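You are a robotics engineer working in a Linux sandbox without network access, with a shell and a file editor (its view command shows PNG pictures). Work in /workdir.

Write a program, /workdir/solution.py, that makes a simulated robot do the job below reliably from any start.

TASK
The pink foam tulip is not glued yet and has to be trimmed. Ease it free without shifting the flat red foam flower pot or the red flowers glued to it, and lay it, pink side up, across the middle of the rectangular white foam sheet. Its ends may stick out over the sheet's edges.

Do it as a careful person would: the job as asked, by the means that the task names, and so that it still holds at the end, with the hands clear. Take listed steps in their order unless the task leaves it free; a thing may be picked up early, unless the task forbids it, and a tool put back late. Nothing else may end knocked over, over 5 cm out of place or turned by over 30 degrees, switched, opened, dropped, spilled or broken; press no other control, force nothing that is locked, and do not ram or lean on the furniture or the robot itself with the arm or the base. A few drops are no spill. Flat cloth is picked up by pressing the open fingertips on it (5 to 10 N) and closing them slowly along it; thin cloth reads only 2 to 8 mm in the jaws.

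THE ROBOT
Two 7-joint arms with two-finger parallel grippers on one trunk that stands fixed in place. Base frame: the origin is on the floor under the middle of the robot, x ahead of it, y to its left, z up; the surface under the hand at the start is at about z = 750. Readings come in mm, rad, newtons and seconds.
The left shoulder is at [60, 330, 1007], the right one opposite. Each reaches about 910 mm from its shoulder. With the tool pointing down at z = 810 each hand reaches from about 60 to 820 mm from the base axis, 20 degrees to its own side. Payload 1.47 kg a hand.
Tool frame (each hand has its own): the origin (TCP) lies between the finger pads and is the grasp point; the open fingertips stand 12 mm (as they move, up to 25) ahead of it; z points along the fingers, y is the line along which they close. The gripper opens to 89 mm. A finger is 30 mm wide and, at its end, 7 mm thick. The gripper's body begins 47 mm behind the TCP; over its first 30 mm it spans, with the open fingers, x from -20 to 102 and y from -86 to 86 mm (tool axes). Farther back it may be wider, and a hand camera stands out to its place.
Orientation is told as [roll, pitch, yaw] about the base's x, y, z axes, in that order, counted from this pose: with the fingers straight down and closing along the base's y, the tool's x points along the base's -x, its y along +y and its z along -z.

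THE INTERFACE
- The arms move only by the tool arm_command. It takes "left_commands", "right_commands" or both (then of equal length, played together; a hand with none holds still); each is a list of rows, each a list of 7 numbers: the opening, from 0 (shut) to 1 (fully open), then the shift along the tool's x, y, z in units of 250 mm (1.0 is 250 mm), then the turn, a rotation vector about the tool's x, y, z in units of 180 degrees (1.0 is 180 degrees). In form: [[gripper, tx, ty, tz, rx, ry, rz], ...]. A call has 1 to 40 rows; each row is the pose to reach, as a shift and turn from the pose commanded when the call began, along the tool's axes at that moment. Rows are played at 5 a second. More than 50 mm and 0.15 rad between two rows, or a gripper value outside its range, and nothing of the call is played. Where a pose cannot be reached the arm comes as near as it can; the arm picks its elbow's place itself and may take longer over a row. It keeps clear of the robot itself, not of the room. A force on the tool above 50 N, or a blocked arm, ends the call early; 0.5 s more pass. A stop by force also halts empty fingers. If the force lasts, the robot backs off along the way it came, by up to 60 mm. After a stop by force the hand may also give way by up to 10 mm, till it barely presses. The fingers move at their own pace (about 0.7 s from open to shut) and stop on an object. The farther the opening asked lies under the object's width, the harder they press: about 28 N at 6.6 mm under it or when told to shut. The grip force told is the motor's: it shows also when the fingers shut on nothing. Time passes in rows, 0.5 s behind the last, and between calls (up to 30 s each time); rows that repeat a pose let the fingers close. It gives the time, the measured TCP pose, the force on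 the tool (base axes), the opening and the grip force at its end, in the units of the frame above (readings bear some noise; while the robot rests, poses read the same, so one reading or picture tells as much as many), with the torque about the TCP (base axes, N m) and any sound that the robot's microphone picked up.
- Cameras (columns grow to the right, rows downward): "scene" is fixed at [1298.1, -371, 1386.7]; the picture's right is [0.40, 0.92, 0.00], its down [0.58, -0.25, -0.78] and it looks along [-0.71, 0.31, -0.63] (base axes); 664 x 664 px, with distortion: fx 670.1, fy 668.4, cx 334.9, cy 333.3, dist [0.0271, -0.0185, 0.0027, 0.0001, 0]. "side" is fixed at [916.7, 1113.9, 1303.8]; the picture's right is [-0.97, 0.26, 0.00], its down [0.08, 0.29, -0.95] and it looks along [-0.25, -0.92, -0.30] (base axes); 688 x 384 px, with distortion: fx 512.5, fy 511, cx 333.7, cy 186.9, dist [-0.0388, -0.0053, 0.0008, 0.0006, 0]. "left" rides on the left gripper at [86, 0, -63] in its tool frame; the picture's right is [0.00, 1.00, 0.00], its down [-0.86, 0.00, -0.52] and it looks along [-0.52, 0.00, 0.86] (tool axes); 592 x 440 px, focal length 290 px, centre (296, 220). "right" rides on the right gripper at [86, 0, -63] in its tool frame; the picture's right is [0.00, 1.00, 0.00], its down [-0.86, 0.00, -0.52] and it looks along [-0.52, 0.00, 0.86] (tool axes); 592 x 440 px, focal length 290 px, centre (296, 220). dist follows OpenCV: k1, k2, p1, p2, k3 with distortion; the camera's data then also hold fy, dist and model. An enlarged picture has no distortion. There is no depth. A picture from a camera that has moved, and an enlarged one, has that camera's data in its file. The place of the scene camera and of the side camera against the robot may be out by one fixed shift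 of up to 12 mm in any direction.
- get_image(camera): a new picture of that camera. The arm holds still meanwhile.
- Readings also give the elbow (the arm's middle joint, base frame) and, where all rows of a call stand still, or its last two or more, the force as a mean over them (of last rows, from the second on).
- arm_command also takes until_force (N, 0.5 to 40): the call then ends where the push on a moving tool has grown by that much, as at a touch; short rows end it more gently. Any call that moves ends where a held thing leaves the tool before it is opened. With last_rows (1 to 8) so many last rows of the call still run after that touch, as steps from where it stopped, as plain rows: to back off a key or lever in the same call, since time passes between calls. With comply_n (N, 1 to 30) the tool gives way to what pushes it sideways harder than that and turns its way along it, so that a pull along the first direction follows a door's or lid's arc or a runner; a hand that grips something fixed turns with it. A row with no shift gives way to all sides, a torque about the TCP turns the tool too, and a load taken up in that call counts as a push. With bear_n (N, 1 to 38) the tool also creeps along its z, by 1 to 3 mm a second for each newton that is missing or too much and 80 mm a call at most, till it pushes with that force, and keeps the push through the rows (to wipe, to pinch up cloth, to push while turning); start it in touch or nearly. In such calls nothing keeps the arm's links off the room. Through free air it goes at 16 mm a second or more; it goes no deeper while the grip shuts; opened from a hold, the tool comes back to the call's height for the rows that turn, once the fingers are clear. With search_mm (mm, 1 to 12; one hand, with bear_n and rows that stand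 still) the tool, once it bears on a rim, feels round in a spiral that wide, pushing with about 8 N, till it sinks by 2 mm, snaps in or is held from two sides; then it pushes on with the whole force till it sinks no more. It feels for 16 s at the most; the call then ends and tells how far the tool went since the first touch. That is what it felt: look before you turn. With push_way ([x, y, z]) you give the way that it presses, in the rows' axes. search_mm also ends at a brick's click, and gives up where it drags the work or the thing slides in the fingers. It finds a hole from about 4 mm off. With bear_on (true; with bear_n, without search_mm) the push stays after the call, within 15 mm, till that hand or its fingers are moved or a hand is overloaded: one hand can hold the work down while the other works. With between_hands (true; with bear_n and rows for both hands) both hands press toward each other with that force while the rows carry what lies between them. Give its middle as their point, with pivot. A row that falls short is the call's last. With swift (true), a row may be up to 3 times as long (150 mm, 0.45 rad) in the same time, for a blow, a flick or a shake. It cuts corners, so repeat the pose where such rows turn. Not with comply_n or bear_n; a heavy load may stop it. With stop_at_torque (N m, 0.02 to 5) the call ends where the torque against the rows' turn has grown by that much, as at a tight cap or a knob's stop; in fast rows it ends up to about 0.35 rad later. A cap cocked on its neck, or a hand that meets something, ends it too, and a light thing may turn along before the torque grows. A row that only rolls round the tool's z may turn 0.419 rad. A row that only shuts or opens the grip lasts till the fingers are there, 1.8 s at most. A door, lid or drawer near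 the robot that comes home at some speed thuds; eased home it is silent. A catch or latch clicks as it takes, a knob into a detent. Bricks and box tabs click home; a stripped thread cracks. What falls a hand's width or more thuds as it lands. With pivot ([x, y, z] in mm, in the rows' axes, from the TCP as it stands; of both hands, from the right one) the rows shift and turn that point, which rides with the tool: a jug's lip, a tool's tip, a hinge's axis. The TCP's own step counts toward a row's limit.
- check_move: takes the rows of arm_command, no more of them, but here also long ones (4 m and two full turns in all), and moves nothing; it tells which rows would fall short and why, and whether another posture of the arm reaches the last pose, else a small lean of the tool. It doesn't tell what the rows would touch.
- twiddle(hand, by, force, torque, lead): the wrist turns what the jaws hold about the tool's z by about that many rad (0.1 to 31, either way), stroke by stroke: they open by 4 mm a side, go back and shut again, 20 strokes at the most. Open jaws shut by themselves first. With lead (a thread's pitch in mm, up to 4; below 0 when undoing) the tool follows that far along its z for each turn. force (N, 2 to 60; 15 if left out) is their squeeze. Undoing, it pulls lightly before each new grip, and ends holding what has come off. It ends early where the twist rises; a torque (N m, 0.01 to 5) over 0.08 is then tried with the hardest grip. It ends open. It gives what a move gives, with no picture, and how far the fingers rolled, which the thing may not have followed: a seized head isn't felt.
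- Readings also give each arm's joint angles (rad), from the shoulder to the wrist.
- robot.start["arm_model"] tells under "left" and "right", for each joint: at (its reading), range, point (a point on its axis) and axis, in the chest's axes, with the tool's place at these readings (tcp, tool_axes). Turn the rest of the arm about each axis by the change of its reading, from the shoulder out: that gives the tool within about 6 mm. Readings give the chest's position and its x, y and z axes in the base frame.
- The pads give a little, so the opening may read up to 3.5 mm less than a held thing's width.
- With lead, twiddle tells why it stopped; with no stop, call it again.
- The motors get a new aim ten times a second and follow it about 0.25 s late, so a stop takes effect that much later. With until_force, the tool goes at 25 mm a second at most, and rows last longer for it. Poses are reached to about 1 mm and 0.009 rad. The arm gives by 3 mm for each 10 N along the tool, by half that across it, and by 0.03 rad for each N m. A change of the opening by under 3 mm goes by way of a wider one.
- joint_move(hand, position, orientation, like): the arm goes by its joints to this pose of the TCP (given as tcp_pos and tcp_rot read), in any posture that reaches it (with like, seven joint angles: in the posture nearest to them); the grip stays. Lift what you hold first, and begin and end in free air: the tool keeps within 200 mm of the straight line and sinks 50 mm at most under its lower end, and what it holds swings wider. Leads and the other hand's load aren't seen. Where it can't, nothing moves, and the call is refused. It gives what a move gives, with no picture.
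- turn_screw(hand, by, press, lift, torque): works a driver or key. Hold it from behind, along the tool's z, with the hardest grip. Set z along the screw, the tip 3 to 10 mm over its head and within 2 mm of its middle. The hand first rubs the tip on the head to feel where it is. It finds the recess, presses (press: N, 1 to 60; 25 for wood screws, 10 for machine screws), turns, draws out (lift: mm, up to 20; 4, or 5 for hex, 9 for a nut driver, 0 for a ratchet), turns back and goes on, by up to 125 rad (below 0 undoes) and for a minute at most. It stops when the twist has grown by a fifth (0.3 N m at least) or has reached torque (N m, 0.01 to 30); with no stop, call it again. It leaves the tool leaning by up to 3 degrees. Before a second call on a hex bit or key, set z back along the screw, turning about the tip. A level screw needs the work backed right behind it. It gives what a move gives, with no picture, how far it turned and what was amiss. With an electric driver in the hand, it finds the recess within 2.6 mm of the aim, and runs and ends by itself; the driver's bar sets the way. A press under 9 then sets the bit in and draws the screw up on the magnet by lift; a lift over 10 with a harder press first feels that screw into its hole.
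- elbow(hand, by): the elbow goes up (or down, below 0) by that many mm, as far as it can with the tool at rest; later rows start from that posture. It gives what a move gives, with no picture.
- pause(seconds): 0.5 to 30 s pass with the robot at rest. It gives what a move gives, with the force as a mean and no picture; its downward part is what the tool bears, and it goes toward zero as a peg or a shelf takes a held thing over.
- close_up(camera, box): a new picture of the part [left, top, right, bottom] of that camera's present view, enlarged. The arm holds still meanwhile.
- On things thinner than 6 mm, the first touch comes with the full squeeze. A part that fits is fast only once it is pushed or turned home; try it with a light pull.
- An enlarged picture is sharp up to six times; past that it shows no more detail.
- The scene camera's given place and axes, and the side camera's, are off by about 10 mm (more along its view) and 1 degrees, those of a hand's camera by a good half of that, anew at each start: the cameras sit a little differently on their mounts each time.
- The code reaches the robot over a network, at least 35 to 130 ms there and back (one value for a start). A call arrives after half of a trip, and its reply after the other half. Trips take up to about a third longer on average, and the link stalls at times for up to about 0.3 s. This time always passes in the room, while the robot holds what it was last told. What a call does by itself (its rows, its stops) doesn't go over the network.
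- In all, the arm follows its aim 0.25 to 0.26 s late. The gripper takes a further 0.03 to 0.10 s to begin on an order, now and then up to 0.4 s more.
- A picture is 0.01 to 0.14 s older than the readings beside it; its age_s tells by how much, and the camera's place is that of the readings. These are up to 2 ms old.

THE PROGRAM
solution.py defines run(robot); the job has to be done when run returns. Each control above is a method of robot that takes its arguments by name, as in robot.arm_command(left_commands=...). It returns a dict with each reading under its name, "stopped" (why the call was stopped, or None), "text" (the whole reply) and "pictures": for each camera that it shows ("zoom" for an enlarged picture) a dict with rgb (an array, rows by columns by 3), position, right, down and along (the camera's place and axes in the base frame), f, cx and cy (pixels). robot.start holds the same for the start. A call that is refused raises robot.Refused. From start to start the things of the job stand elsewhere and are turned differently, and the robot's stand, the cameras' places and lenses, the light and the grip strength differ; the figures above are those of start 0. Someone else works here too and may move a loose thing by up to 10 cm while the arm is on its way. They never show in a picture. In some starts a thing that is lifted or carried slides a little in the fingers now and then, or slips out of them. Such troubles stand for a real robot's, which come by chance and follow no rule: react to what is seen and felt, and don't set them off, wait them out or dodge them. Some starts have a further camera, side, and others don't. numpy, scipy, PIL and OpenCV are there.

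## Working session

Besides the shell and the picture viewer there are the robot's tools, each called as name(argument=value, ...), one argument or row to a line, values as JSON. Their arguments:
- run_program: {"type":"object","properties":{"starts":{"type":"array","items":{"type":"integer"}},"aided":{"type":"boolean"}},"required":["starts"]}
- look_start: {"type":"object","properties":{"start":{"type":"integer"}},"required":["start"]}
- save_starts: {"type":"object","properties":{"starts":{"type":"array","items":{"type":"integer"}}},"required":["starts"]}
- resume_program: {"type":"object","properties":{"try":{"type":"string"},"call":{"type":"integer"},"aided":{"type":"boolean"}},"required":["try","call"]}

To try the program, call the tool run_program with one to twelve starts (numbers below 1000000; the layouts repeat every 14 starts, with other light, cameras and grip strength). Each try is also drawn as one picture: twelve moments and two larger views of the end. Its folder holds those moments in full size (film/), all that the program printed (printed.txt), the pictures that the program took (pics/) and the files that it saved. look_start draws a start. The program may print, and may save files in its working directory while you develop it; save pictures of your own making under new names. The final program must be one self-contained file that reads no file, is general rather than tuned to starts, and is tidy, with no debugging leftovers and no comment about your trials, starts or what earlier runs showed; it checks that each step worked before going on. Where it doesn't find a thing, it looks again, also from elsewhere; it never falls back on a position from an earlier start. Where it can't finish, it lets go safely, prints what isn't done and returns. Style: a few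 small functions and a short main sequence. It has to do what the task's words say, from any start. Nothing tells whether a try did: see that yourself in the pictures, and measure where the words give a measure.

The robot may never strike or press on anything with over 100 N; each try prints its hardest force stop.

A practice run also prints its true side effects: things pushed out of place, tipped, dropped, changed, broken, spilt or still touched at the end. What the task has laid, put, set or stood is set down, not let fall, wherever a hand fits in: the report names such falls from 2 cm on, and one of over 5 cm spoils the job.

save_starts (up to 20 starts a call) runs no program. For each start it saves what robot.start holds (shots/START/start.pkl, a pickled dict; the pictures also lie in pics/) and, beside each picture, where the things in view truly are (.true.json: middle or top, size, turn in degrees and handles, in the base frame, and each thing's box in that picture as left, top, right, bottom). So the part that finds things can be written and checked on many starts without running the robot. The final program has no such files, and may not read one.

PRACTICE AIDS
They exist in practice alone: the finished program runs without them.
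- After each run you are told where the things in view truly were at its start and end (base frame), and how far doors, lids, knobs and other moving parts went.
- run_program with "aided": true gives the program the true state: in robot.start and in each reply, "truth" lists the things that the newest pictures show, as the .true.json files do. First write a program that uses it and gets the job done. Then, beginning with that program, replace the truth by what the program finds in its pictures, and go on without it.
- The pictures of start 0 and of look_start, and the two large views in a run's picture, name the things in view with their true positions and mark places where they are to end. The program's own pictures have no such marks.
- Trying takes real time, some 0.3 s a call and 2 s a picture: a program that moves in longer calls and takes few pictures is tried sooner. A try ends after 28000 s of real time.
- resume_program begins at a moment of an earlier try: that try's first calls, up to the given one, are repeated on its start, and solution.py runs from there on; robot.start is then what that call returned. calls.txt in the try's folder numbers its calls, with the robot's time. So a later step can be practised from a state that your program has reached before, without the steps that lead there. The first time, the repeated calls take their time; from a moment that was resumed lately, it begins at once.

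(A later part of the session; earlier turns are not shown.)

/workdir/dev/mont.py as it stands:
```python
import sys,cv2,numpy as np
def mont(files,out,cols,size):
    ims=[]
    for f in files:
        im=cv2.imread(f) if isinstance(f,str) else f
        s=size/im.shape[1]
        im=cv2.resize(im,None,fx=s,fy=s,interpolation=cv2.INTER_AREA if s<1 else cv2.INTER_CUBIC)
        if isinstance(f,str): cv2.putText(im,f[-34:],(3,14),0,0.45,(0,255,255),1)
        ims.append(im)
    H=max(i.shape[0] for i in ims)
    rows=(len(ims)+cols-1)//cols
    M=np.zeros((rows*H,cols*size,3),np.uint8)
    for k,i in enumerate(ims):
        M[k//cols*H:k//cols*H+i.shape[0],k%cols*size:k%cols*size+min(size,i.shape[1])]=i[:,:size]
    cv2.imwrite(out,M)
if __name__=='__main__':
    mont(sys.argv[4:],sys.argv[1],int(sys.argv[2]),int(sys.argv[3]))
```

View /workdir/dev/m1.png

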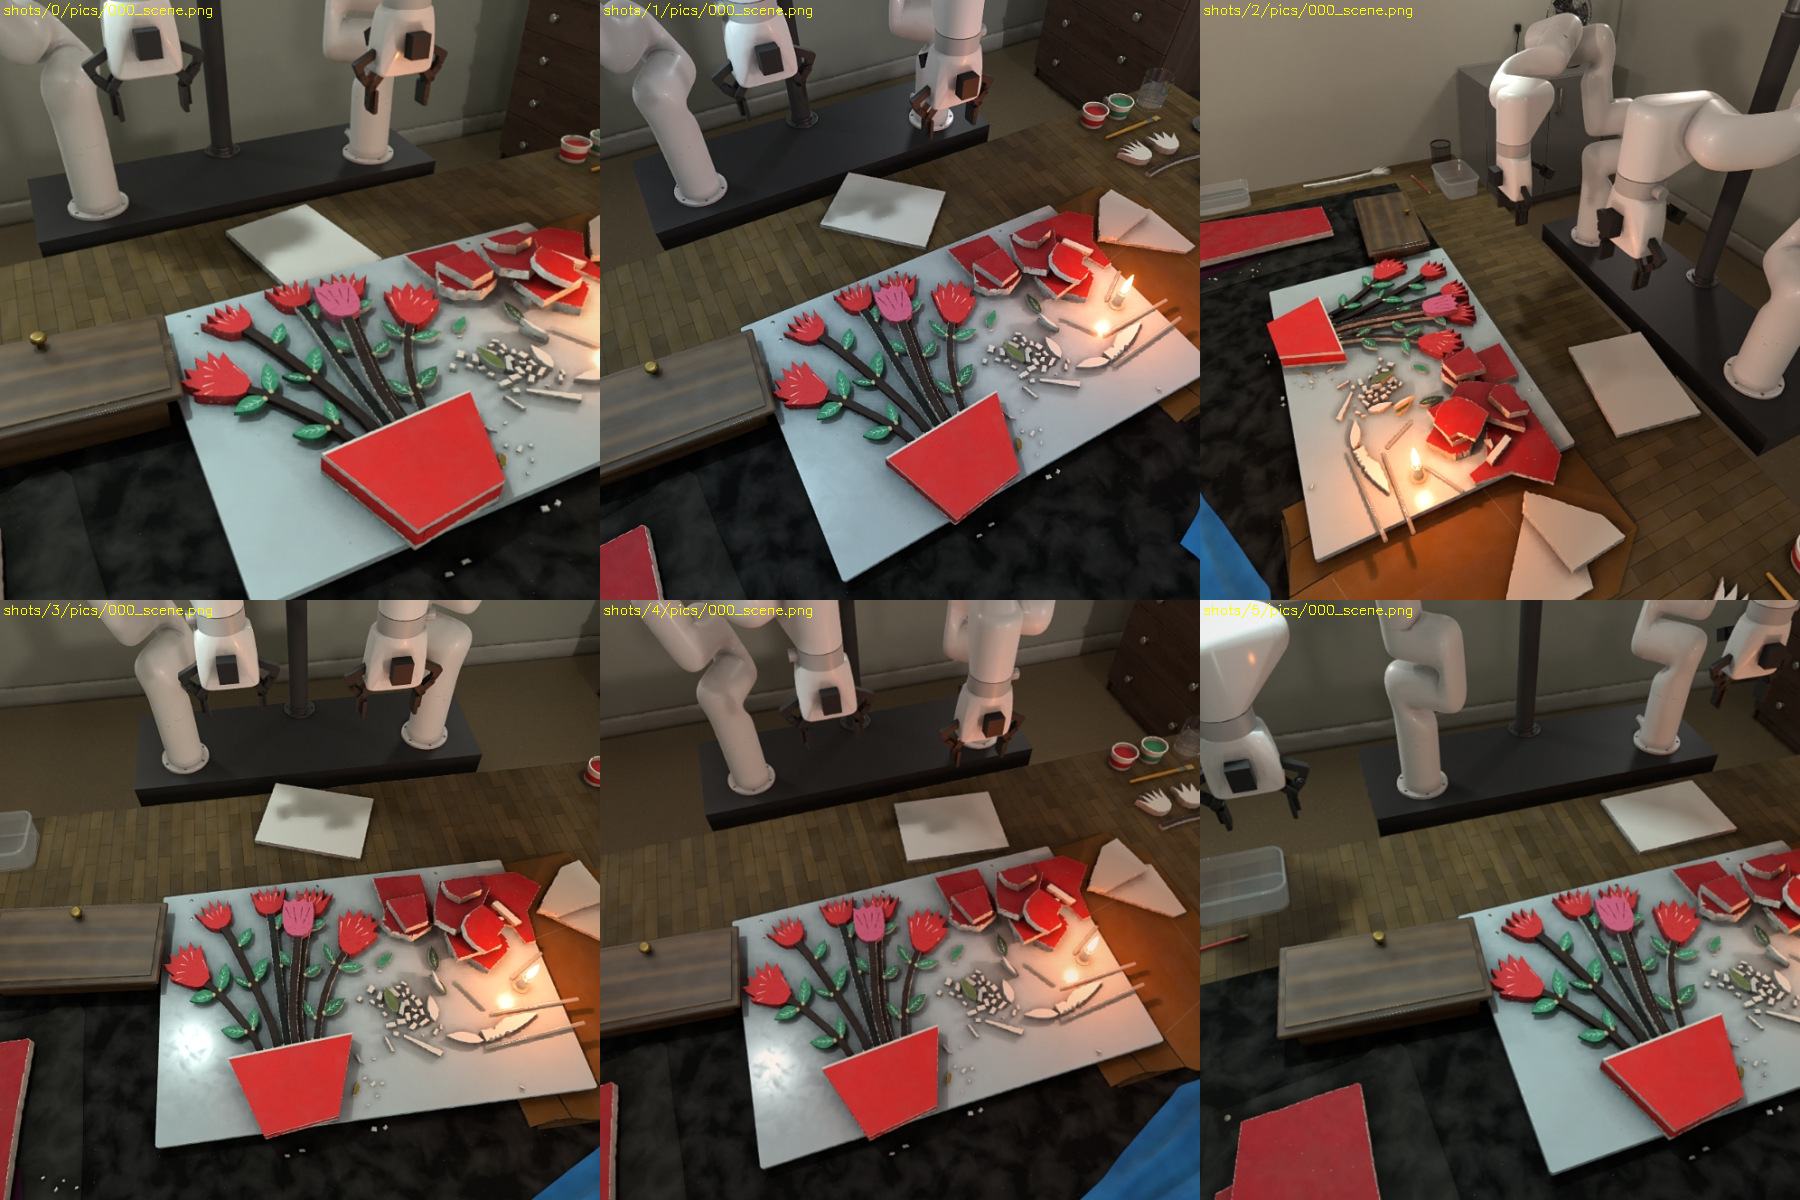

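View /workdir/dev/m2.png

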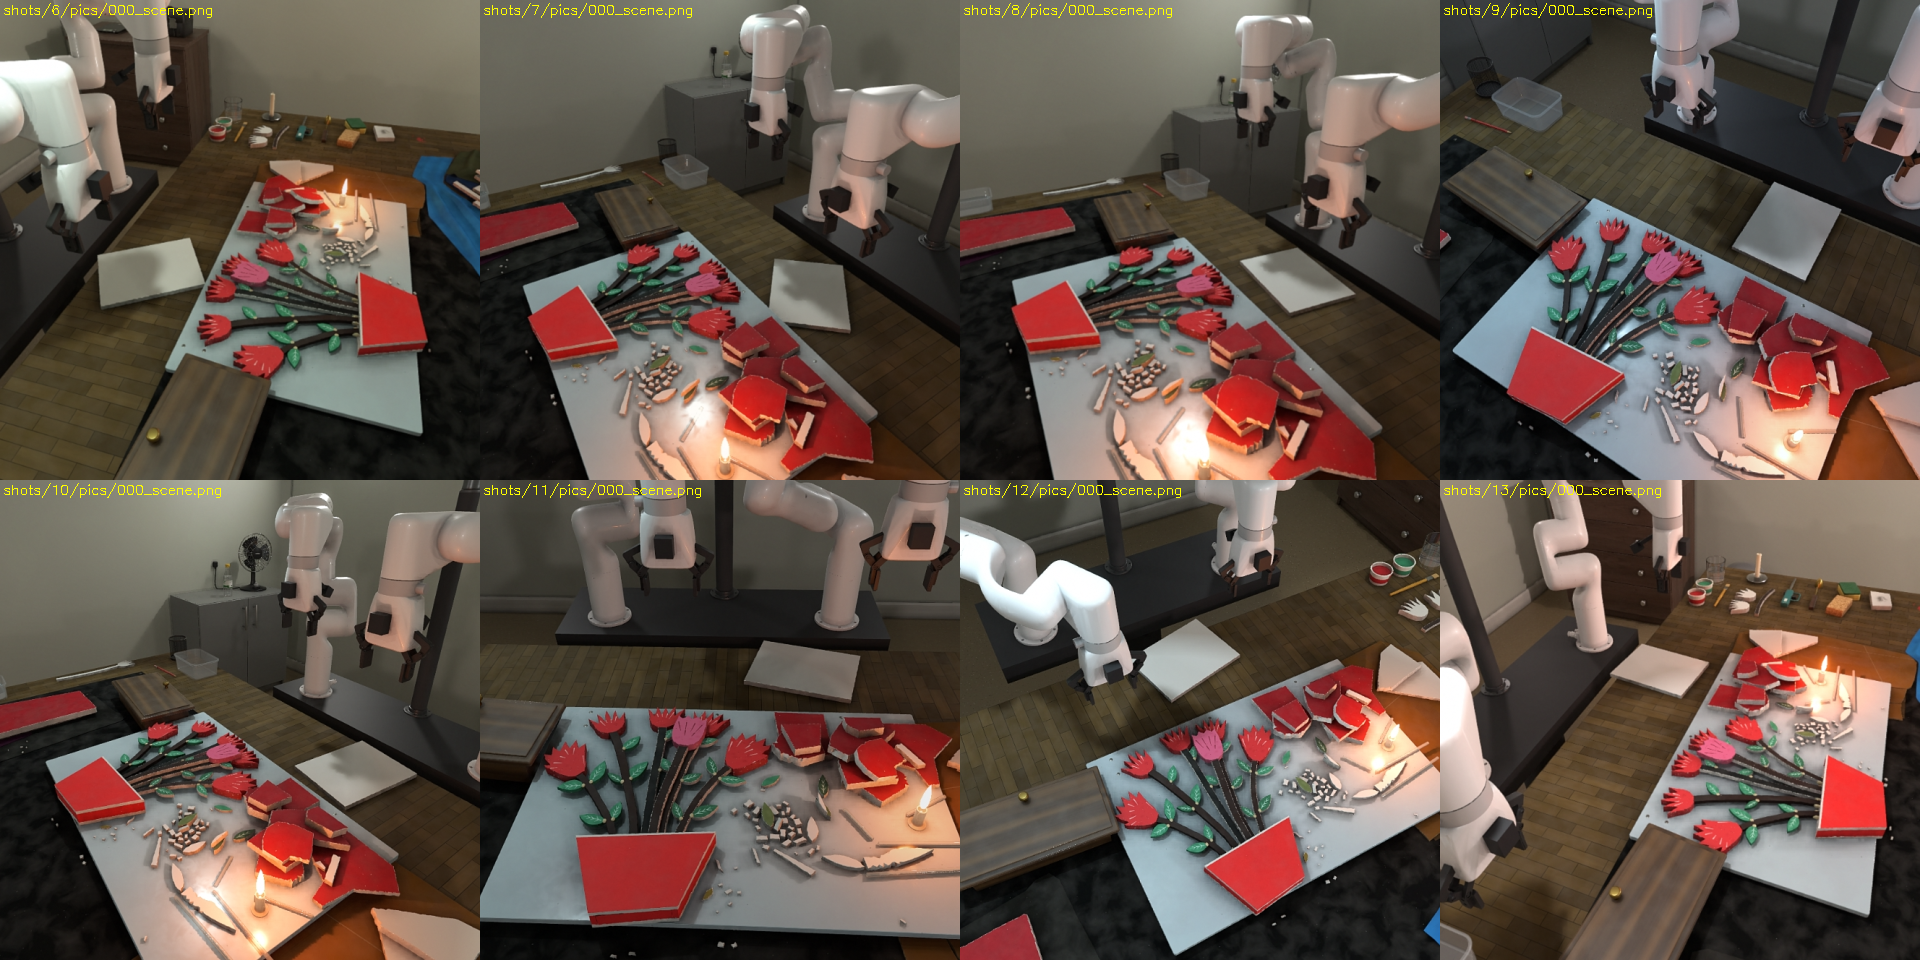

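```bash
cd /workdir; cat > dev/base.py <<'E'
import numpy as np, cv2, pickle
from scipy.spatial.transform import Rotation as Rot, Slerp
DOWN=np.diag([-1.,1.,-1.])
def orient(rpy): return Rot.from_euler('xyz',rpy).as_matrix()@DOWN
class Arm:
    def __init__(s,robot,side):
        s.robot,s.side=robot,side
        s.last=robot.start
        s.p=np.array(robot.start[side+'_tcp_pos'],float); s.R=orient(robot.start[side+'_tcp_rot'])
        s.g=min(1,robot.start[side+'_grip_width']/89)
    def rows(s,p,R,g,step=40,turn=.12):
        d=s.R.T@(p-s.p); w=Rot.from_matrix(s.R.T@R).as_rotvec()
        n=max(1,int(np.ceil(np.linalg.norm(d)/step)),int(np.ceil(np.linalg.norm(w)/turn)))
        return [[g,*(d*k/n/250),*(w*k/n/np.pi)] for k in range(1,n+1)]
    def move(s,p=None,R=None,g=None,step=40,hold=0,**kw):
        p=s.p if p is None else np.array(p,float); R=s.R if R is None else R; g=s.g if g is None else g
        rows=s.rows(p,R,g,step); rows+= [rows[-1]]*hold
        r=s.robot.arm_command(**{s.side+'_commands':[[float(v) for v in x] for x in rows]},**kw)
        s.last=r; s.g=g; s.p,s.R=p,R
        if r['stopped']:
            s.p=np.array(r[s.side+'_tcp_pos'],float); s.R=orient(r[s.side+'_tcp_rot'])
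        print('move',np.round(p,1),'->',r[s.side+'_tcp_pos'],r[s.side+'_tcp_rot'],'F',r[s.side+'_wrist_force'],'w',r[s.side+'_grip_width'],r[s.side+'_grasp_force'],r['stopped'],list(r['pictures']))
        return r
E
cat dev/base.py > solution.py; cat >> solution.py <<'E'
def run(robot):
    print(robot.start.get('truth'))
    a=Arm(robot,'right')
    robot.close_up(camera='scene',box=[300,280,500,480])
    robot.close_up(camera='side',box=[190,200,370,290])
    r=a.move([560,-45,950],DOWN); print(r['text'])
    r=a.move([620,-45,900],orient([0,.3,0]))
    r=a.move([700,-45,900],orient([0,0,0]))
    r=a.move([760,-60,870],orient([0,-.3,0]))
    robot.get_image(camera='right')
    r=robot.close_up(camera='right',box=[200,100,400,300])
    print(r.get('truth'))
E
```

```text
(no output)
```

run_program(
  starts=[0],
  aided=true,
)

```text
start 0: the program ran to its end; ended at 6 s after 8 calls; force stops 0; side effects: none; picture: runs/002_start0/film.png
truly, at the start (base frame, mm): foam tulip middle [771.0, -45.0, 807.0], turned 90.0 degrees; small foam sheet middle [407.0, -2.0, 757.0], turned -79.0 degrees; foam flower pot middle [961.0, -83.0, 801.0], turned 90.0 degrees; foam offcut middle [628.0, 183.0, 789.0], turned 3.0 degrees; foam offcut middle [672.0, 179.0, 823.0], turned 94.0 degrees; foam offcut middle [629.0, 301.0, 819.0], turned 96.0 degrees; foam offcut middle [681.0, 172.0, 806.0], turned 67.0 degrees; foam offcut middle [654.0, 279.0, 810.0], turned 144.0 degrees; foam offcut middle [642.0, 367.0, 786.0], turned 65.0 degrees; foam offcut middle [728.0, 307.0, 828.0], turned 121.0 degrees; foam offcut middle [730.0, 288.0, 806.0], turned 101.0 degrees; foam flower middle [785.0, 34.0, 791.0], turned 90.0 degrees; foam scrap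 middle [689.0, 357.0, 793.0], turned 102.0 degrees; foam flower middle [756.0, -17.0, 791.0], turned 90.0 degrees; foam leaf middle [747.0, 117.0, 785.0], turned 126.0 degrees; foam bar middle [681.0, 378.0, 795.0], turned 29.0 degrees
truly, at the end (base frame, mm): foam tulip middle [771.0, -45.0, 807.0], turned 90.0 degrees; small foam sheet middle [407.0, -2.0, 757.0], turned -79.0 degrees; foam flower pot middle [961.0, -83.0, 801.0], turned 90.0 degrees; foam flower middle [756.0, -17.0, 791.0], turned 90.0 degrees; foam flower middle [759.0, -95.0, 791.0], turned 90.0 degrees; foam flower middle [785.0, 34.0, 791.0], turned 90.0 degrees; foam flower middle [761.0, -173.0, 791.0], turned 90.0 degrees; foam scrap middle [821.0, 52.0, 786.0], turned 133.0 degrees; foam scrap middle [805.0, 77.0, 786.0], turned 134.0 degrees; foam scrap middle [829.0, 75.0, 786.0], turned 45.0 degrees; foam scrap middle [820.0, 91.0, 787.0], turned 148.0 degrees; foam crumb middle [768.0, 102.0, 784.0], turned 91.0 degrees; foam flower middle [805.0, -213.0, 791.0], turned 90.0 degrees; foam scrap middle [839.0, 89.0, 786.0], turned 76.0 degrees; foam leaf middle [747.0, 117.0, 785.0], turned 126.0 degrees; foam scrap middle [855.0, 92.0, 786.0], turned 26.0 degrees
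98, 0.005] F [-0.6, 0.1, 0.3] w 88.8 0.1 None []
move [700. -45. 900.] -> [699.7, -45.6, 899.6] [0.0, 0.002, -0.002] F [-0.4, -0.3, -0.1] w 88.8 0.1 None []
move [760. -60. 870.] -> [760.3, -60.2, 870.8] [0.0, -0.3, 0.002] F [-0.3, -0.7, 0.8] w 88.8 0.0 None []
[{'name': 'foam tulip', 'centre': [771.0, -45.0, 807.0], 'size': [78.0, 347.0, 14.0], 'yaw': 90.0, 'tilt': 0, 'foot_top_z': [800.0, 814.0]}, {'name': 'small foam sheet', 'centre': [407.0, -2.0, 757.0], 'size': [192.0, 252.0, 12.0], 'yaw': -79.0, 'tilt': 0, 'foot_top_z': [750.0, 764.0]}, {'name': 'foam flower pot', 'centre': [961.0, -83.0, 801.0], 'size': [217.0, 143.0, 39.0], 'yaw': 90.0, 'tilt': 0, 'foot_top_z': [782.0, 821.0]}, {'name': 'foam flower', 'centre': [756.0, -17.0, 791.0], 'size': [112.0, 388.0, 18.0], 'yaw': 90.0, 'tilt': 0, 'foot_top_z': [782.0, 800.0]}, {'name': 'foam flower', 'centre': [759.0, -95.0, 791.0], 'size': [77.0, 413.0, 18.0], 'yaw': 90.0, 'tilt': 0, 'foot_top_z': [782.0, 800.0]}, {'name': 'foam flower', 'centre': [785.0, 34.0, 791.0], 'size': [173.0, 310.0, 18.0], 'yaw': 90.0, 'tilt': 0, 'foot_top_z': [782.0, 800.0]}, {'name': 'foam flower', 'centre': [761.0, -173.0, 791.0], 'size': [156.0, 385.0, 18.0], 'yaw': 90.0, 'tilt': 0, 'foot_top_z': [782.0, 800.0]}, {'name': 'foam scrap', 'centre': [821.0, 52.0, 786.0], 'size': [11.0, 8.0, 8.0], 'yaw': 133.0, 'tilt': 0, 'foot_top_z': [782.0, 790.0]}, {'name': 'foam scrap', 'centre': [805.0, 77.0, 786.0], 'size': [17.0, 12.0, 8.0], 'yaw': 134.0, 'tilt': 0, 'foot_top_z': [782.0, 790.0]}, {'name': 'foam scrap', 'centre': [829.0, 75.0, 786.0], 'size': [11.0, 7.0, 8.0], 'yaw': 45.0, 'tilt': 0, 'foot_top_z': [782.0, 790.0]}, {'name': 'foam scrap', 'centre': [820.0, 91.0, 787.0], 'size': [17.0, 10.0, 9.0], 'yaw': 148.0, 'tilt': 0, 'foot_top_z': [782.0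, 791.0]}, {'name': 'foam crumb', 'centre': [768.0, 102.0, 784.0], 'size': [9.0, 4.0, 4.0], 'yaw': 91.0, 'tilt': 0, 'foot_top_z': [782.0, 786.0]}, {'name': 'foam flower', 'centre': [805.0, -213.0, 791.0], 'size': [197.0, 285.0, 18.0], 'yaw': 90.0, 'tilt': 0, 'foot_top_z': [782.0, 800.0]}, {'name': 'foam scrap', 'centre': [839.0, 89.0, 786.0], 'size': [11.0, 8.0, 7.0], 'yaw': 76.0, 'tilt': 0, 'foot_top_z': [782.0, 789.0]}, {'name': 'foam leaf', 'centre': [747.0, 117.0, 785.0], 'size': [44.0, 17.0, 6.0], 'yaw': 126.0, 'tilt': 0, 'foot_top_z': [782.0, 788.0]}, {'name': 'foam scrap', 'centre': [855.0, 92.0, 786.0], 'size': [9.0, 7.0, 8.0], 'yaw': 26.0, 'tilt': 0, 'foot_top_z': [782.0, 790.0]}]
```

```bash
cd /workdir; ls -R runs/002_start0; cat runs/002_start0/calls.txt; tail -n +2 runs/002_start0/printed.txt | cut -c1-300
```

```text
runs/002_start0:
calls.txt
film
film.png
pics
printed.txt
solution.py

runs/002_start0/film:
00_0s.png
01_0s.png
02_0s.png
03_6s.png
04_6s.png
05_6s.png
06_6s.png
07_6s.png
08_6s.png
09_6s.png
10_6s.png
11_6s.png

runs/002_start0/pics:
000_left.json
000_left.png
000_right.json
000_right.png
000_scene.json
000_scene.png
000_side.json
000_side.png
001_zoom.json
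001_zoom.png
002_zoom.json
002_zoom.png
008_right.json
008_right.png
009_zoom.json
009_zoom.png
1 0.1 s close_up
2 0.2 s close_up
3 2.2 s arm_command
4 3.5 s arm_command
5 4.8 s arm_command
6 6.0 s arm_command
7 6.1 s get_image
8 6.1 s close_up
move [560. -45. 950.] -> [560.1, -46.0, 951.4] [-0.007, 0.0, -0.002] F [-0.2, -0.1, 0.5] w 88.8 0.0 None []
time_s: 2.2
left_tcp_pos: [432.8, 164.0, 1024.4]
left_tcp_rot: [0.0, 0.0, 0.0]
left_wrist_force: [0.1, -1.2, 0.1]
left_moment: [-0.03, -0.02, 0.01]
left_grip_width: 88.9
left_grasp_force: 0.1
left_joint angles: [0.689, -0.244, -0.243, 2.124, -0.061, 1.255, -2.669]
left_elbow: [51.0, 356.1, 1304.1]
right_tcp_pos: [560.1, -46.0, 951.4]
right_tcp_rot: [-0.007, 0.0, -0.002]
right_wrist_force: [-0.2, -0.1, 0.5]
right_moment: [0.04, -0.03, 0.01]
right_grip_width: 88.8
right_grasp_force: 0.0
right_joint angles: [1.274, 0.562, -0.979, 1.585, 0.476, 1.257, -2.923]
right_elbow: [156.2, -169.3, 1236.3]
right joints allow a turn about the tool's z of: [6.283, -0.175]
chest position: [-0.1, 0.1, 1007.0]
chest axes: [[1.0, 0.0001, 0.0], [-0.0001, 1.0, 0.0], [0.0, 0.0, 1.0]]
move [620. -45. 900.] -> [620.2, -45.1, 901.0] [0.002, 0.298, 0.005] F [-0.6, 0.1, 0.3] w 88.8 0.1 None []
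move [700. -45. 900.] -> [699.7, -45.6, 899.6] [0.0, 0.002, -0.002] F [-0.4, -0.3, -0.1] w 88.8 0.1 None []
move [760. -60. 870.] -> [760.3, -60.2, 870.8] [0.0, -0.3, 0.002] F [-0.3, -0.7, 0.8] w 88.8 0.0 None []
[{'name': 'foam tulip', 'centre': [771.0, -45.0, 807.0], 'size': [78.0, 347.0, 14.0], 'yaw': 90.0, 'tilt': 0, 'foot_top_z': [800.0, 814.0]}, {'name': 'small foam sheet', 'centre': [407.0, -2.0, 757.0], 'size': [192.0, 252.0, 12.0], 'yaw': -79.0, 'tilt': 0, 'foot_top_z': [750.0, 764.0]}, {'name': 'fo
```

```bash
cd /workdir; R=runs/002_start0/pics; python3 dev/mont.py dev/m1.png 2 800 $R/001_zoom.png $R/002_zoom.png $R/008_right.png $R/009_zoom.png; cat $R/001_zoom.json $R/009_zoom.json; file $R/*zoom.png
```

```text
{"position": [1298.1, -371.0, 1386.7], "right": [0.3953, 0.9185, 0.0], "down": [0.5787, -0.249, -0.7766], "along": [-0.7134, 0.307, -0.63], "f": 2223.3, "cx": 116.3, "cy": 177.5, "age_s": 0.097}{"position": [659.6, -60.5, 904.1], "right": [-0.0, 1.0, -0.0006], "down": [0.6649, 0.0004, 0.747], "along": [0.747, -0.0003, -0.6649], "f": 639.0, "cx": 287.2, "cy": 264.0, "age_s": 0.091}bash: file: command not found
```

View /workdir/dev/m1.png

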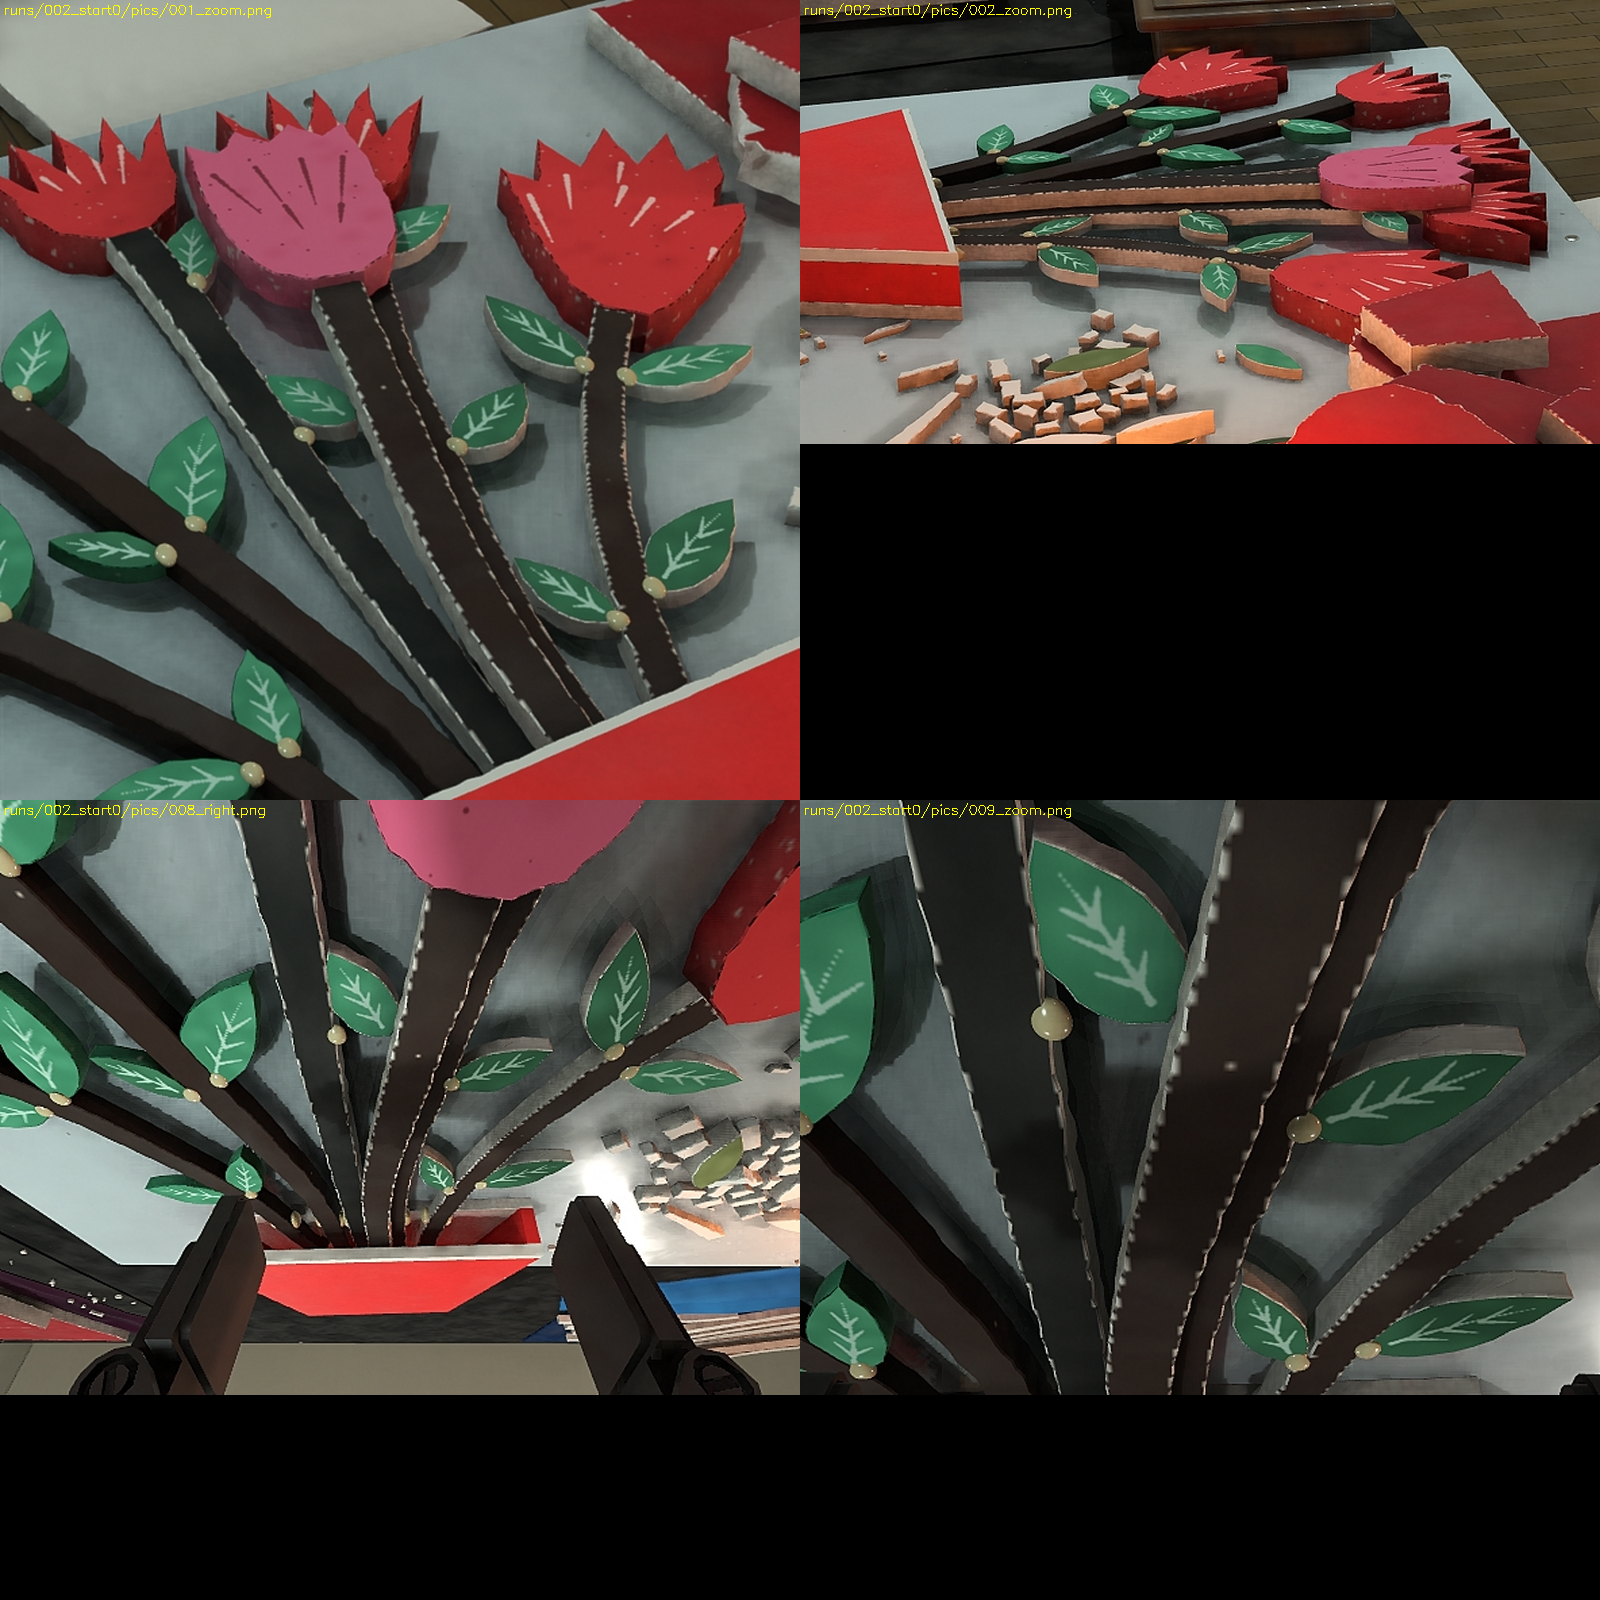

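```bash
cd /workdir; cat dev/base.py > solution.py; cat >> solution.py <<'E'
def run(robot):
    a=Arm(robot,'right')
    pics=[]
    def shot():
        r=robot.get_image(camera='right'); p=r['pictures']['right']; p['tcp']=r['right_tcp_pos']; p['rot']=r['right_tcp_rot']; p['w']=r['right_grip_width']; pics.append(p)
    a.move([600,-45,1000],orient([0,.2,0])); shot()
    a.move([660,-45,950],orient([0,.0,0])); shot()
    a.move([660,-125,950],orient([0,.0,0])); shot()
    a.move([640,-35,880],orient([0,.0,-.15])); shot()
    for g in (.75,.5,.25,0):
        a.move(g=g); shot()
        robot.close_up(camera='side',box=[280,130,420,250])
    a.move(g=1)
    robot.close_up(camera='side',box=[280,130,420,250])
    for p in ([700,-45,825],[720,-50,825],[740,-55,825],[750,-95,825],[770,-100,825]):
        print(p,robot.check_move(right_commands=[[float(v) for v in a.rows(np.array(p,float),orient([0,0,-.15]),1)[-1]]]))
    a.move([640,-35,950],orient([0,0,-1.57])); shot()
    a.move([640,-35,950],orient([0,0,-3.1])); shot()
    a.move([640,-35,950],orient([0,0,-1.57]))
    a.move([400,0,1000],orient([0,0.4,-1.57])); shot()
    pickle.dump(pics,open('pics.pkl','wb'))
E
```

```text
(no output)
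```

run_program(
  starts=[0],
)

```text
start 0: the program crashed; ended at 2 s after 2 calls; force stops 0; side effects: none; picture: runs/003_start0/film.png
truly, at the start (base frame, mm): foam tulip middle [771.0, -45.0, 807.0], turned 90.0 degrees; small foam sheet middle [407.0, -2.0, 757.0], turned -79.0 degrees; foam flower pot middle [961.0, -83.0, 801.0], turned 90.0 degrees; foam offcut middle [628.0, 183.0, 789.0], turned 3.0 degrees; foam offcut middle [672.0, 179.0, 823.0], turned 94.0 degrees; foam offcut middle [629.0, 301.0, 819.0], turned 96.0 degrees; foam offcut middle [681.0, 172.0, 806.0], turned 67.0 degrees; foam offcut middle [654.0, 279.0, 810.0], turned 144.0 degrees; foam offcut middle [642.0, 367.0, 786.0], turned 65.0 degrees; foam offcut middle [728.0, 307.0, 828.0], turned 121.0 degrees; foam offcut middle [730.0, 288.0, 806.0], turned 101.0 degrees; foam flower middle [785.0, 34.0, 791.0], turned 90.0 degrees; foam scrap middle [689.0, 357.0, 793.0], turned 102.0 degrees; foam flower middle [756.0, -17.0, 791.0], turned 90.0 degrees; foam leaf middle [747.0, 117.0, 785.0], turned 126.0 degrees; foam bar middle [681.0, 378.0, 795.0], turned 29.0 degrees
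truly, at the end (base frame, mm): foam tulip middle [771.0, -45.0, 807.0], turned 90.0 degrees; small foam sheet middle [407.0, -2.0, 757.0], turned -79.0 degrees; foam flower pot middle [961.0, -83.0, 801.0], turned 90.0 degrees; foam flower middle [756.0, -17.0, 791.0], turned 90.0 degrees; foam flower middle [759.0, -95.0, 791.0], turned 90.0 degrees; foam flower middle [785.0, 34.0, 791.0], turned 90.0 degrees; foam flower middle [761.0, -173.0, 791.0], turned 90.0 degrees; foam offcut middle [672.0, 179.0, 823.0], turned 94.0 degrees; foam offcut middle [681.0, 172.0, 806.0], turned 67.0 degrees; foam offcut middle [628.0, 183.0, 789.0], turned 3.0 degrees; foam leaf middle [747.0, 117.0, 785.0], turned 126.0 degrees; foam offcut middle [629.0, 301.0, 819.0], turned 96.0 degrees; foam flower middle [805.0, -213.0, 791.0], turned 90.0 degrees; foam scrap middle [805.0, 77.0, 786.0], turned 134.0 degrees; foam scrap middle [821.0, 52.0, 786.0], turned 133.0 degrees; foam offcut middle [654.0, 279.0, 810.0], turned 144.0 degrees
move [ 600.  -45. 1000.] -> [599.6, -44.8, 1001.6] [0.0, 0.199, 0.0] F [-0.6, 0.2, 1.0] w 88.8 0.0 None []
Traceback (most recent call last):
  File "solution.py", line 29, in run
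    a.move([600,-45,1000],orient([0,.2,0])); shot()
                                             ~~~~^^
  File "solution.py", line 28, in shot
    r=robot.get_image(camera='right'); p=r['pictures']['right']; p['tcp']=r['right_tcp_pos']; p['rot']=r['right_tcp_rot']; p['w']=r['right_grip_width']; pics.append(p)
                                                                          ~^^^^^^^^^^^^^^^^^
KeyError: 'right_tcp_pos'
```

```bash
cd /workdir; sed -i "s/p=r\['pictures'\]\['right'\]; p\['tcp'\]/p=r['pictures']['right']; r=a.last; p['tcp']/" solution.py
```

```text
(no output)
```

run_program(
  starts=[0],
  aided=true,
)

```text
start 0: the program ran to its end; ended at 26 s after 34 calls; force stops 0; side effects: none; picture: runs/004_start0/film.png
truly, at the start (base frame, mm): foam tulip middle [771.0, -45.0, 807.0], turned 90.0 degrees; small foam sheet middle [407.0, -2.0, 757.0], turned -79.0 degrees; foam flower pot middle [961.0, -83.0, 801.0], turned 90.0 degrees; foam offcut middle [628.0, 183.0, 789.0], turned 3.0 degrees; foam offcut middle [672.0, 179.0, 823.0], turned 94.0 degrees; foam offcut middle [629.0, 301.0, 819.0], turned 96.0 degrees; foam offcut middle [681.0, 172.0, 806.0], turned 67.0 degrees; foam offcut middle [654.0, 279.0, 810.0], turned 144.0 degrees; foam offcut middle [642.0, 367.0, 786.0], turned 65.0 degrees; foam offcut middle [728.0, 307.0, 828.0], turned 121.0 degrees; foam offcut middle [730.0, 288.0, 806.0], turned 101.0 degrees; foam flower middle [785.0, 34.0, 791.0], turned 90.0 degrees; foam scrap middle [689.0, 357.0, 793.0], turned 102.0 degrees; foam flower middle [756.0, -17.0, 791.0], turned 90.0 degrees; foam leaf middle [747.0, 117.0, 785.0], turned 126.0 degrees; foam bar middle [681.0, 378.0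, 795.0], turned 29.0 degrees
truly, at the end (base frame, mm): foam tulip middle [771.0, -45.0, 807.0], turned 90.0 degrees; small foam sheet middle [407.0, -2.0, 757.0], turned -79.0 degrees; foam flower pot middle [961.0, -83.0, 801.0], turned 90.0 degrees; foam offcut middle [628.0, 183.0, 789.0], turned 3.0 degrees; foam offcut middle [672.0, 179.0, 823.0], turned 94.0 degrees; foam offcut middle [629.0, 301.0, 819.0], turned 96.0 degrees; foam offcut middle [681.0, 172.0, 806.0], turned 67.0 degrees; foam offcut middle [654.0, 279.0, 810.0], turned 144.0 degrees; foam flower middle [756.0, -17.0, 791.0], turned 90.0 degrees; foam flower middle [759.0, -95.0, 791.0], turned 90.0 degrees; foam offcut middle [642.0, 367.0, 786.0], turned 65.0 degrees; foam offcut middle [728.0, 307.0, 828.0], turned 121.0 degrees; foam flower middle [785.0, 34.0, 791.0], turned 90.0 degrees; foam offcut middle [730.0, 288.0, 806.0], turned 101.0 degrees; foam scrap middle [689.0, 357.0, 793.0], turned 102.0 degrees; foam leaf middle [747.0, 117.0, 785.0], turned 126.0 degrees
'size': [192.0, 252.0, 12.0], 'yaw': -79.0, 'tilt': 0, 'foot_top_z': [750.0, 764.0]}, {'name': 'foam flower pot', 'centre': [961.0, -83.0, 801.0], 'size': [217.0, 143.0, 39.0], 'yaw': 90.0, 'tilt': 0, 'foot_top_z': [782.0, 821.0]}, {'name': 'foam flower', 'centre': [756.0, -17.0, 791.0], 'size': [112.0, 388.0, 18.0], 'yaw': 90.0, 'tilt': 0, 'foot_top_z': [782.0, 800.0]}, {'name': 'foam flower', 'centre': [759.0, -95.0, 791.0], 'size': [77.0, 413.0, 18.0], 'yaw': 90.0, 'tilt': 0, 'foot_top_z': [782.0, 800.0]}, {'name': 'foam flower', 'centre': [785.0, 34.0, 791.0], 'size': [173.0, 310.0, 18.0], 'yaw': 90.0, 'tilt': 0, 'foot_top_z': [782.0, 800.0]}, {'name': 'foam flower', 'centre': [761.0, -173.0, 791.0], 'size':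 [156.0, 385.0, 18.0], 'yaw': 90.0, 'tilt': 0, 'foot_top_z': [782.0, 800.0]}, {'name': 'foam leaf', 'centre': [747.0, 117.0, 785.0], 'size': [44.0, 17.0, 6.0], 'yaw': 126.0, 'tilt': 0, 'foot_top_z': [782.0, 788.0]}, {'name': 'foam crumb', 'centre': [768.0, 102.0, 784.0], 'size': [9.0, 4.0, 4.0], 'yaw': 91.0, 'tilt': 0, 'foot_top_z': [782.0, 786.0]}, {'name': 'foam scrap', 'centre': [805.0, 77.0, 786.0], 'size': [17.0, 12.0, 8.0], 'yaw': 134.0, 'tilt': 0, 'foot_top_z': [782.0, 790.0]}, {'name': 'foam offcut', 'centre': [681.0, 172.0, 806.0], 'size': [99.0, 73.0, 18.0], 'yaw': 67.0, 'tilt': 0, 'foot_top_z': [797.0, 815.0]}, {'name': 'foam scrap', 'centre': [821.0, 52.0, 786.0], 'size': [11.0, 8.0, 8.0], 'yaw': 133.0, 'tilt': 0, 'foot_top_z': [782.0, 790.0]}, {'name': 'foam offcut', 'centre': [672.0, 179.0, 823.0], 'size': [76.0, 73.0, 16.0], 'yaw': 94.0, 'tilt': 0, 'foot_top_z': [815.0, 831.0]}, {'name': 'foam offcut', 'centre': [628.0, 183.0, 789.0], 'size': [142.0, 103.0, 15.0], 'yaw': 3.0, 'tilt': 0, 'foot_top_z': [782.0, 797.0]}, {'name': 'foam scrap', 'centre': [829.0, 75.0, 786.0], 'size': [11.0, 7.0, 8.0], 'yaw': 45.0, 'tilt': 0, 'foot_top_z': [782.0, 790.0]}, {'name': 'foam scrap', 'centre': [820.0, 91.0, 787.0], 'size': [17.0, 10.0, 9.0], 'yaw': 148.0, 'tilt': 0, 'foot_top_z': [782.0, 791.0]}], 'pictures': {}}
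move [640. -35. 950.] -> [639.8, -35.7, 950.1] [-0.003, 0.002, -1.571] F [-0.9, 0.2, -0.3] w 88.7 0.0 None []
move [640. -35. 950.] -> [639.3, -35.7, 950.4] [-0.003, 0.002, -3.103] F [-1.0, -0.2, 0.8] w 88.7 0.0 None []
move [640. -35. 950.] -> [640.0, -35.2, 950.3] [-0.002, 0.002, -1.571] F [-1.2, 0.4, -0.2] w 88.7 0.0 None []
move [ 400.    0. 1000.] -> [401.3, -0.7, 1000.6] [0.0, 0.403, -1.569] F [0.0, -0.3, -0.1] w 88.7 0.0 None []
```

```bash
cd /workdir; R=runs/004_start0; sed "s/'truth.*//" $R/printed.txt | cut -c1-500; ls $R $R/pics | tr '\n' ' '; cat > dev/o1.py <<'E'
import pickle,numpy as np,cv2,sys
sys.path.insert(0,'dev')
from mont import mont
def project(c,P):
    d=np.asarray(P,float)-c['position']; z=d@c['along']
    x,y=d@c['right']/z,d@c['down']/z
    if 'dist' in c:
        k1,k2,p1,p2,k3=c['dist']; r=x*x+y*y; s=1+k1*r+k2*r*r+k3*r**3
        x,y=x*s+2*p1*x*y+p2*(r+2*x*x),y*s+p1*(r+2*y*y)+2*p2*x*y
    return np.stack([c['cx']+c['f']*x,c['cy']+c.get('fy',c['f'])*y],-1)
def ortho(c,x0,x1,y0,y1,z,res,grid=50):
    X,Y=np.meshgrid(np.arange(x0,x1,res),np.arange(y1,y0,-res))
    uv=project(c,np.stack([X,Y,0*X+z],-1)).astype(np.float32)
    im=cv2.remap(np.ascontiguousarray(c['rgb'][...,::-1]),uv[...,0],uv[...,1],cv2.INTER_LINEAR)
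    if grid:
      for x in range(int(np.ceil(x0/grid))*grid,int(x1),grid):
        for y in range(int(np.ceil(y0/grid))*grid,int(y1),grid):
            q=(int((x-x0)/res),int((y1-y)/res)); cv2.circle(im,q,2,(0,255,255),-1)
            if x%100==0 and y%100==0: cv2.putText(im,f'{x},{y}',q,0,.45,(0,255,255))
    return im
if __name__=='__main__':
    P=pickle.load(open('runs/004_start0/pics.pkl','rb'))
    mont([ortho(P[i],560,960,-130,50,814,.5) for i in (0,1,2,3,8,9)],'dev/m1.png',2,800)
    mont([np.ascontiguousarray(P[i]['rgb'][...,::-1]) for i in (0,1,3,4,7,10)],'dev/m2.png',3,592)
E
python3 dev/o1.py
```

```text
move [ 600.  -45. 1000.] -> [599.3, -44.4, 1001.8] [-0.002, 0.196, 0.004] F [-0.6, 0.4, 0.3] w 88.8 0.1 None []
move [660. -45. 950.] -> [658.9, -44.2, 950.4] [0.0, 0.005, 0.002] F [-0.6, 0.2, 0.7] w 88.8 0.0 None []
move [ 660. -125.  950.] -> [660.1, -123.5, 950.1] [0.0, 0.002, 0.002] F [0.1, 0.1, 0.8] w 88.8 0.0 None []
move [640. -35. 880.] -> [639.9, -35.6, 880.3] [-0.002, 0.002, -0.154] F [0.3, 0.0, 0.0] w 88.8 0.1 None []
move [640. -35. 880.] -> [639.9, -35.6, 880.2] [-0.002, 0.002, -0.154] F [-0.7, -0.8, 1.0] w 66.9 0.1 None []
move [640. -35. 880.] -> [639.9, -35.6, 880.2] [-0.003, 0.002, -0.154] F [-0.1, 0.9, -1.2] w 44.3 0.1 None []
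move [640. -35. 880.] -> [639.9, -35.6, 880.2] [-0.002, 0.002, -0.154] F [-0.1, 0.5, 0.1] w 21.9 0.2 None []
move [640. -35. 880.] -> [639.9, -35.6, 880.2] [-0.002, 0.002, -0.154] F [0.2, 0.0, 0.6] w 0.1 22.8 None []
move [640. -35. 880.] -> [639.9, -35.6, 880.2] [-0.002, 0.002, -0.154] F [-0.4, -0.4, 0.0] w 88.7 0.0 None []
[700, -45, 825] {'stopped': None, 'text': 'every row is in reach', 'every row is in reach': '', 
[720, -50, 825] {'stopped': None, 'text': 'every row is in reach', 'every row is in reach': '', 
[740, -55, 825] {'stopped': None, 'text': 'right hand would fall short: row 1 (row 1: the arm is stretched; short by 16.0 mm and 0.0 rad; no clear posture reaches the last pose from here; it does with the tool turned by [0.157, -0.209, 0.0] rad about the base axes)', 'right hand would fall short': 'row 1 (row 1: the arm is stretched; short by 16.0 mm and 0.0 rad; no clear posture reaches the last pose from here; it does with the tool turned by [0.157, -0.209, 0.0] rad about the base axes)', 
[750, -95, 825] {'stopped': None, 'text': 'right hand would fall short: row 1 (row 1: the arm is stretched; short by 12.0 mm and 0.0 rad; no clear posture reaches the last pose from here; it does with the tool turned by [0.157, -0.209, 0.0] rad about the base axes)', 'right hand would fall short': 'row 1 (row 1: the arm is stretched; short by 12.0 mm and 0.0 rad; no clear posture reaches the last pose from here; it does with the tool turned by [0.157, -0.209, 0.0] rad about the base axes)', 
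[770, -100, 825] {'stopped': None, 'text': 'right hand would fall short: row 1 (row 1: the arm is stretched; short by 39.0 mm and 0.0 rad; no clear posture reaches the last pose from here; it does with the tool turned by [0.314, -0.419, 0.0] rad about the base axes)', 'right hand would fall short': 'row 1 (row 1: the arm is stretched; short by 39.0 mm and 0.0 rad; no clear posture reaches the last pose from here; it does with the tool turned by [0.314, -0.419, 0.0] rad about the base axes)', 
move [640. -35. 950.] -> [639.8, -35.7, 950.1] [-0.003, 0.002, -1.571] F [-0.9, 0.2, -0.3] w 88.7 0.0 None []
move [640. -35. 950.] -> [639.3, -35.7, 950.4] [-0.003, 0.002, -3.103] F [-1.0, -0.2, 0.8] w 88.7 0.0 None []
move [640. -35. 950.] -> [640.0, -35.2, 950.3] [-0.002, 0.002, -1.571] F [-1.2, 0.4, -0.2] w 88.7 0.0 None []
move [ 400.    0. 1000.] -> [401.3, -0.7, 1000.6] [0.0, 0.403, -1.569] F [0.0, -0.3, -0.1] w 88.7 0.0 None []
runs/004_start0: calls.txt film film.png pics pics.pkl printed.txt solution.py  runs/004_start0/pics: 000_left.json 000_left.png 000_right.json 000_right.png 000_scene.json 000_scene.png 000_side.json 000_side.png 002_right.json 002_right.png 004_right.json 004_right.png 007_right.json 007_right.png 009_right.json 009_right.png 011_right.json 011_right.png 012_zoom.json 012_zoom.png 014_right.json 014_right.png 015_zoom.json 015_zoom.png 018_right.json 018_right.png 019_zoom.json 019_zoom.png 021_right.json 021_right.png 022_zoom.json 022_zoom.png 024_zoom.json 024_zoom.png 032_right.json 032_right.png 034_right.json 034_right.png 038_right.json 038_right.png 
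```

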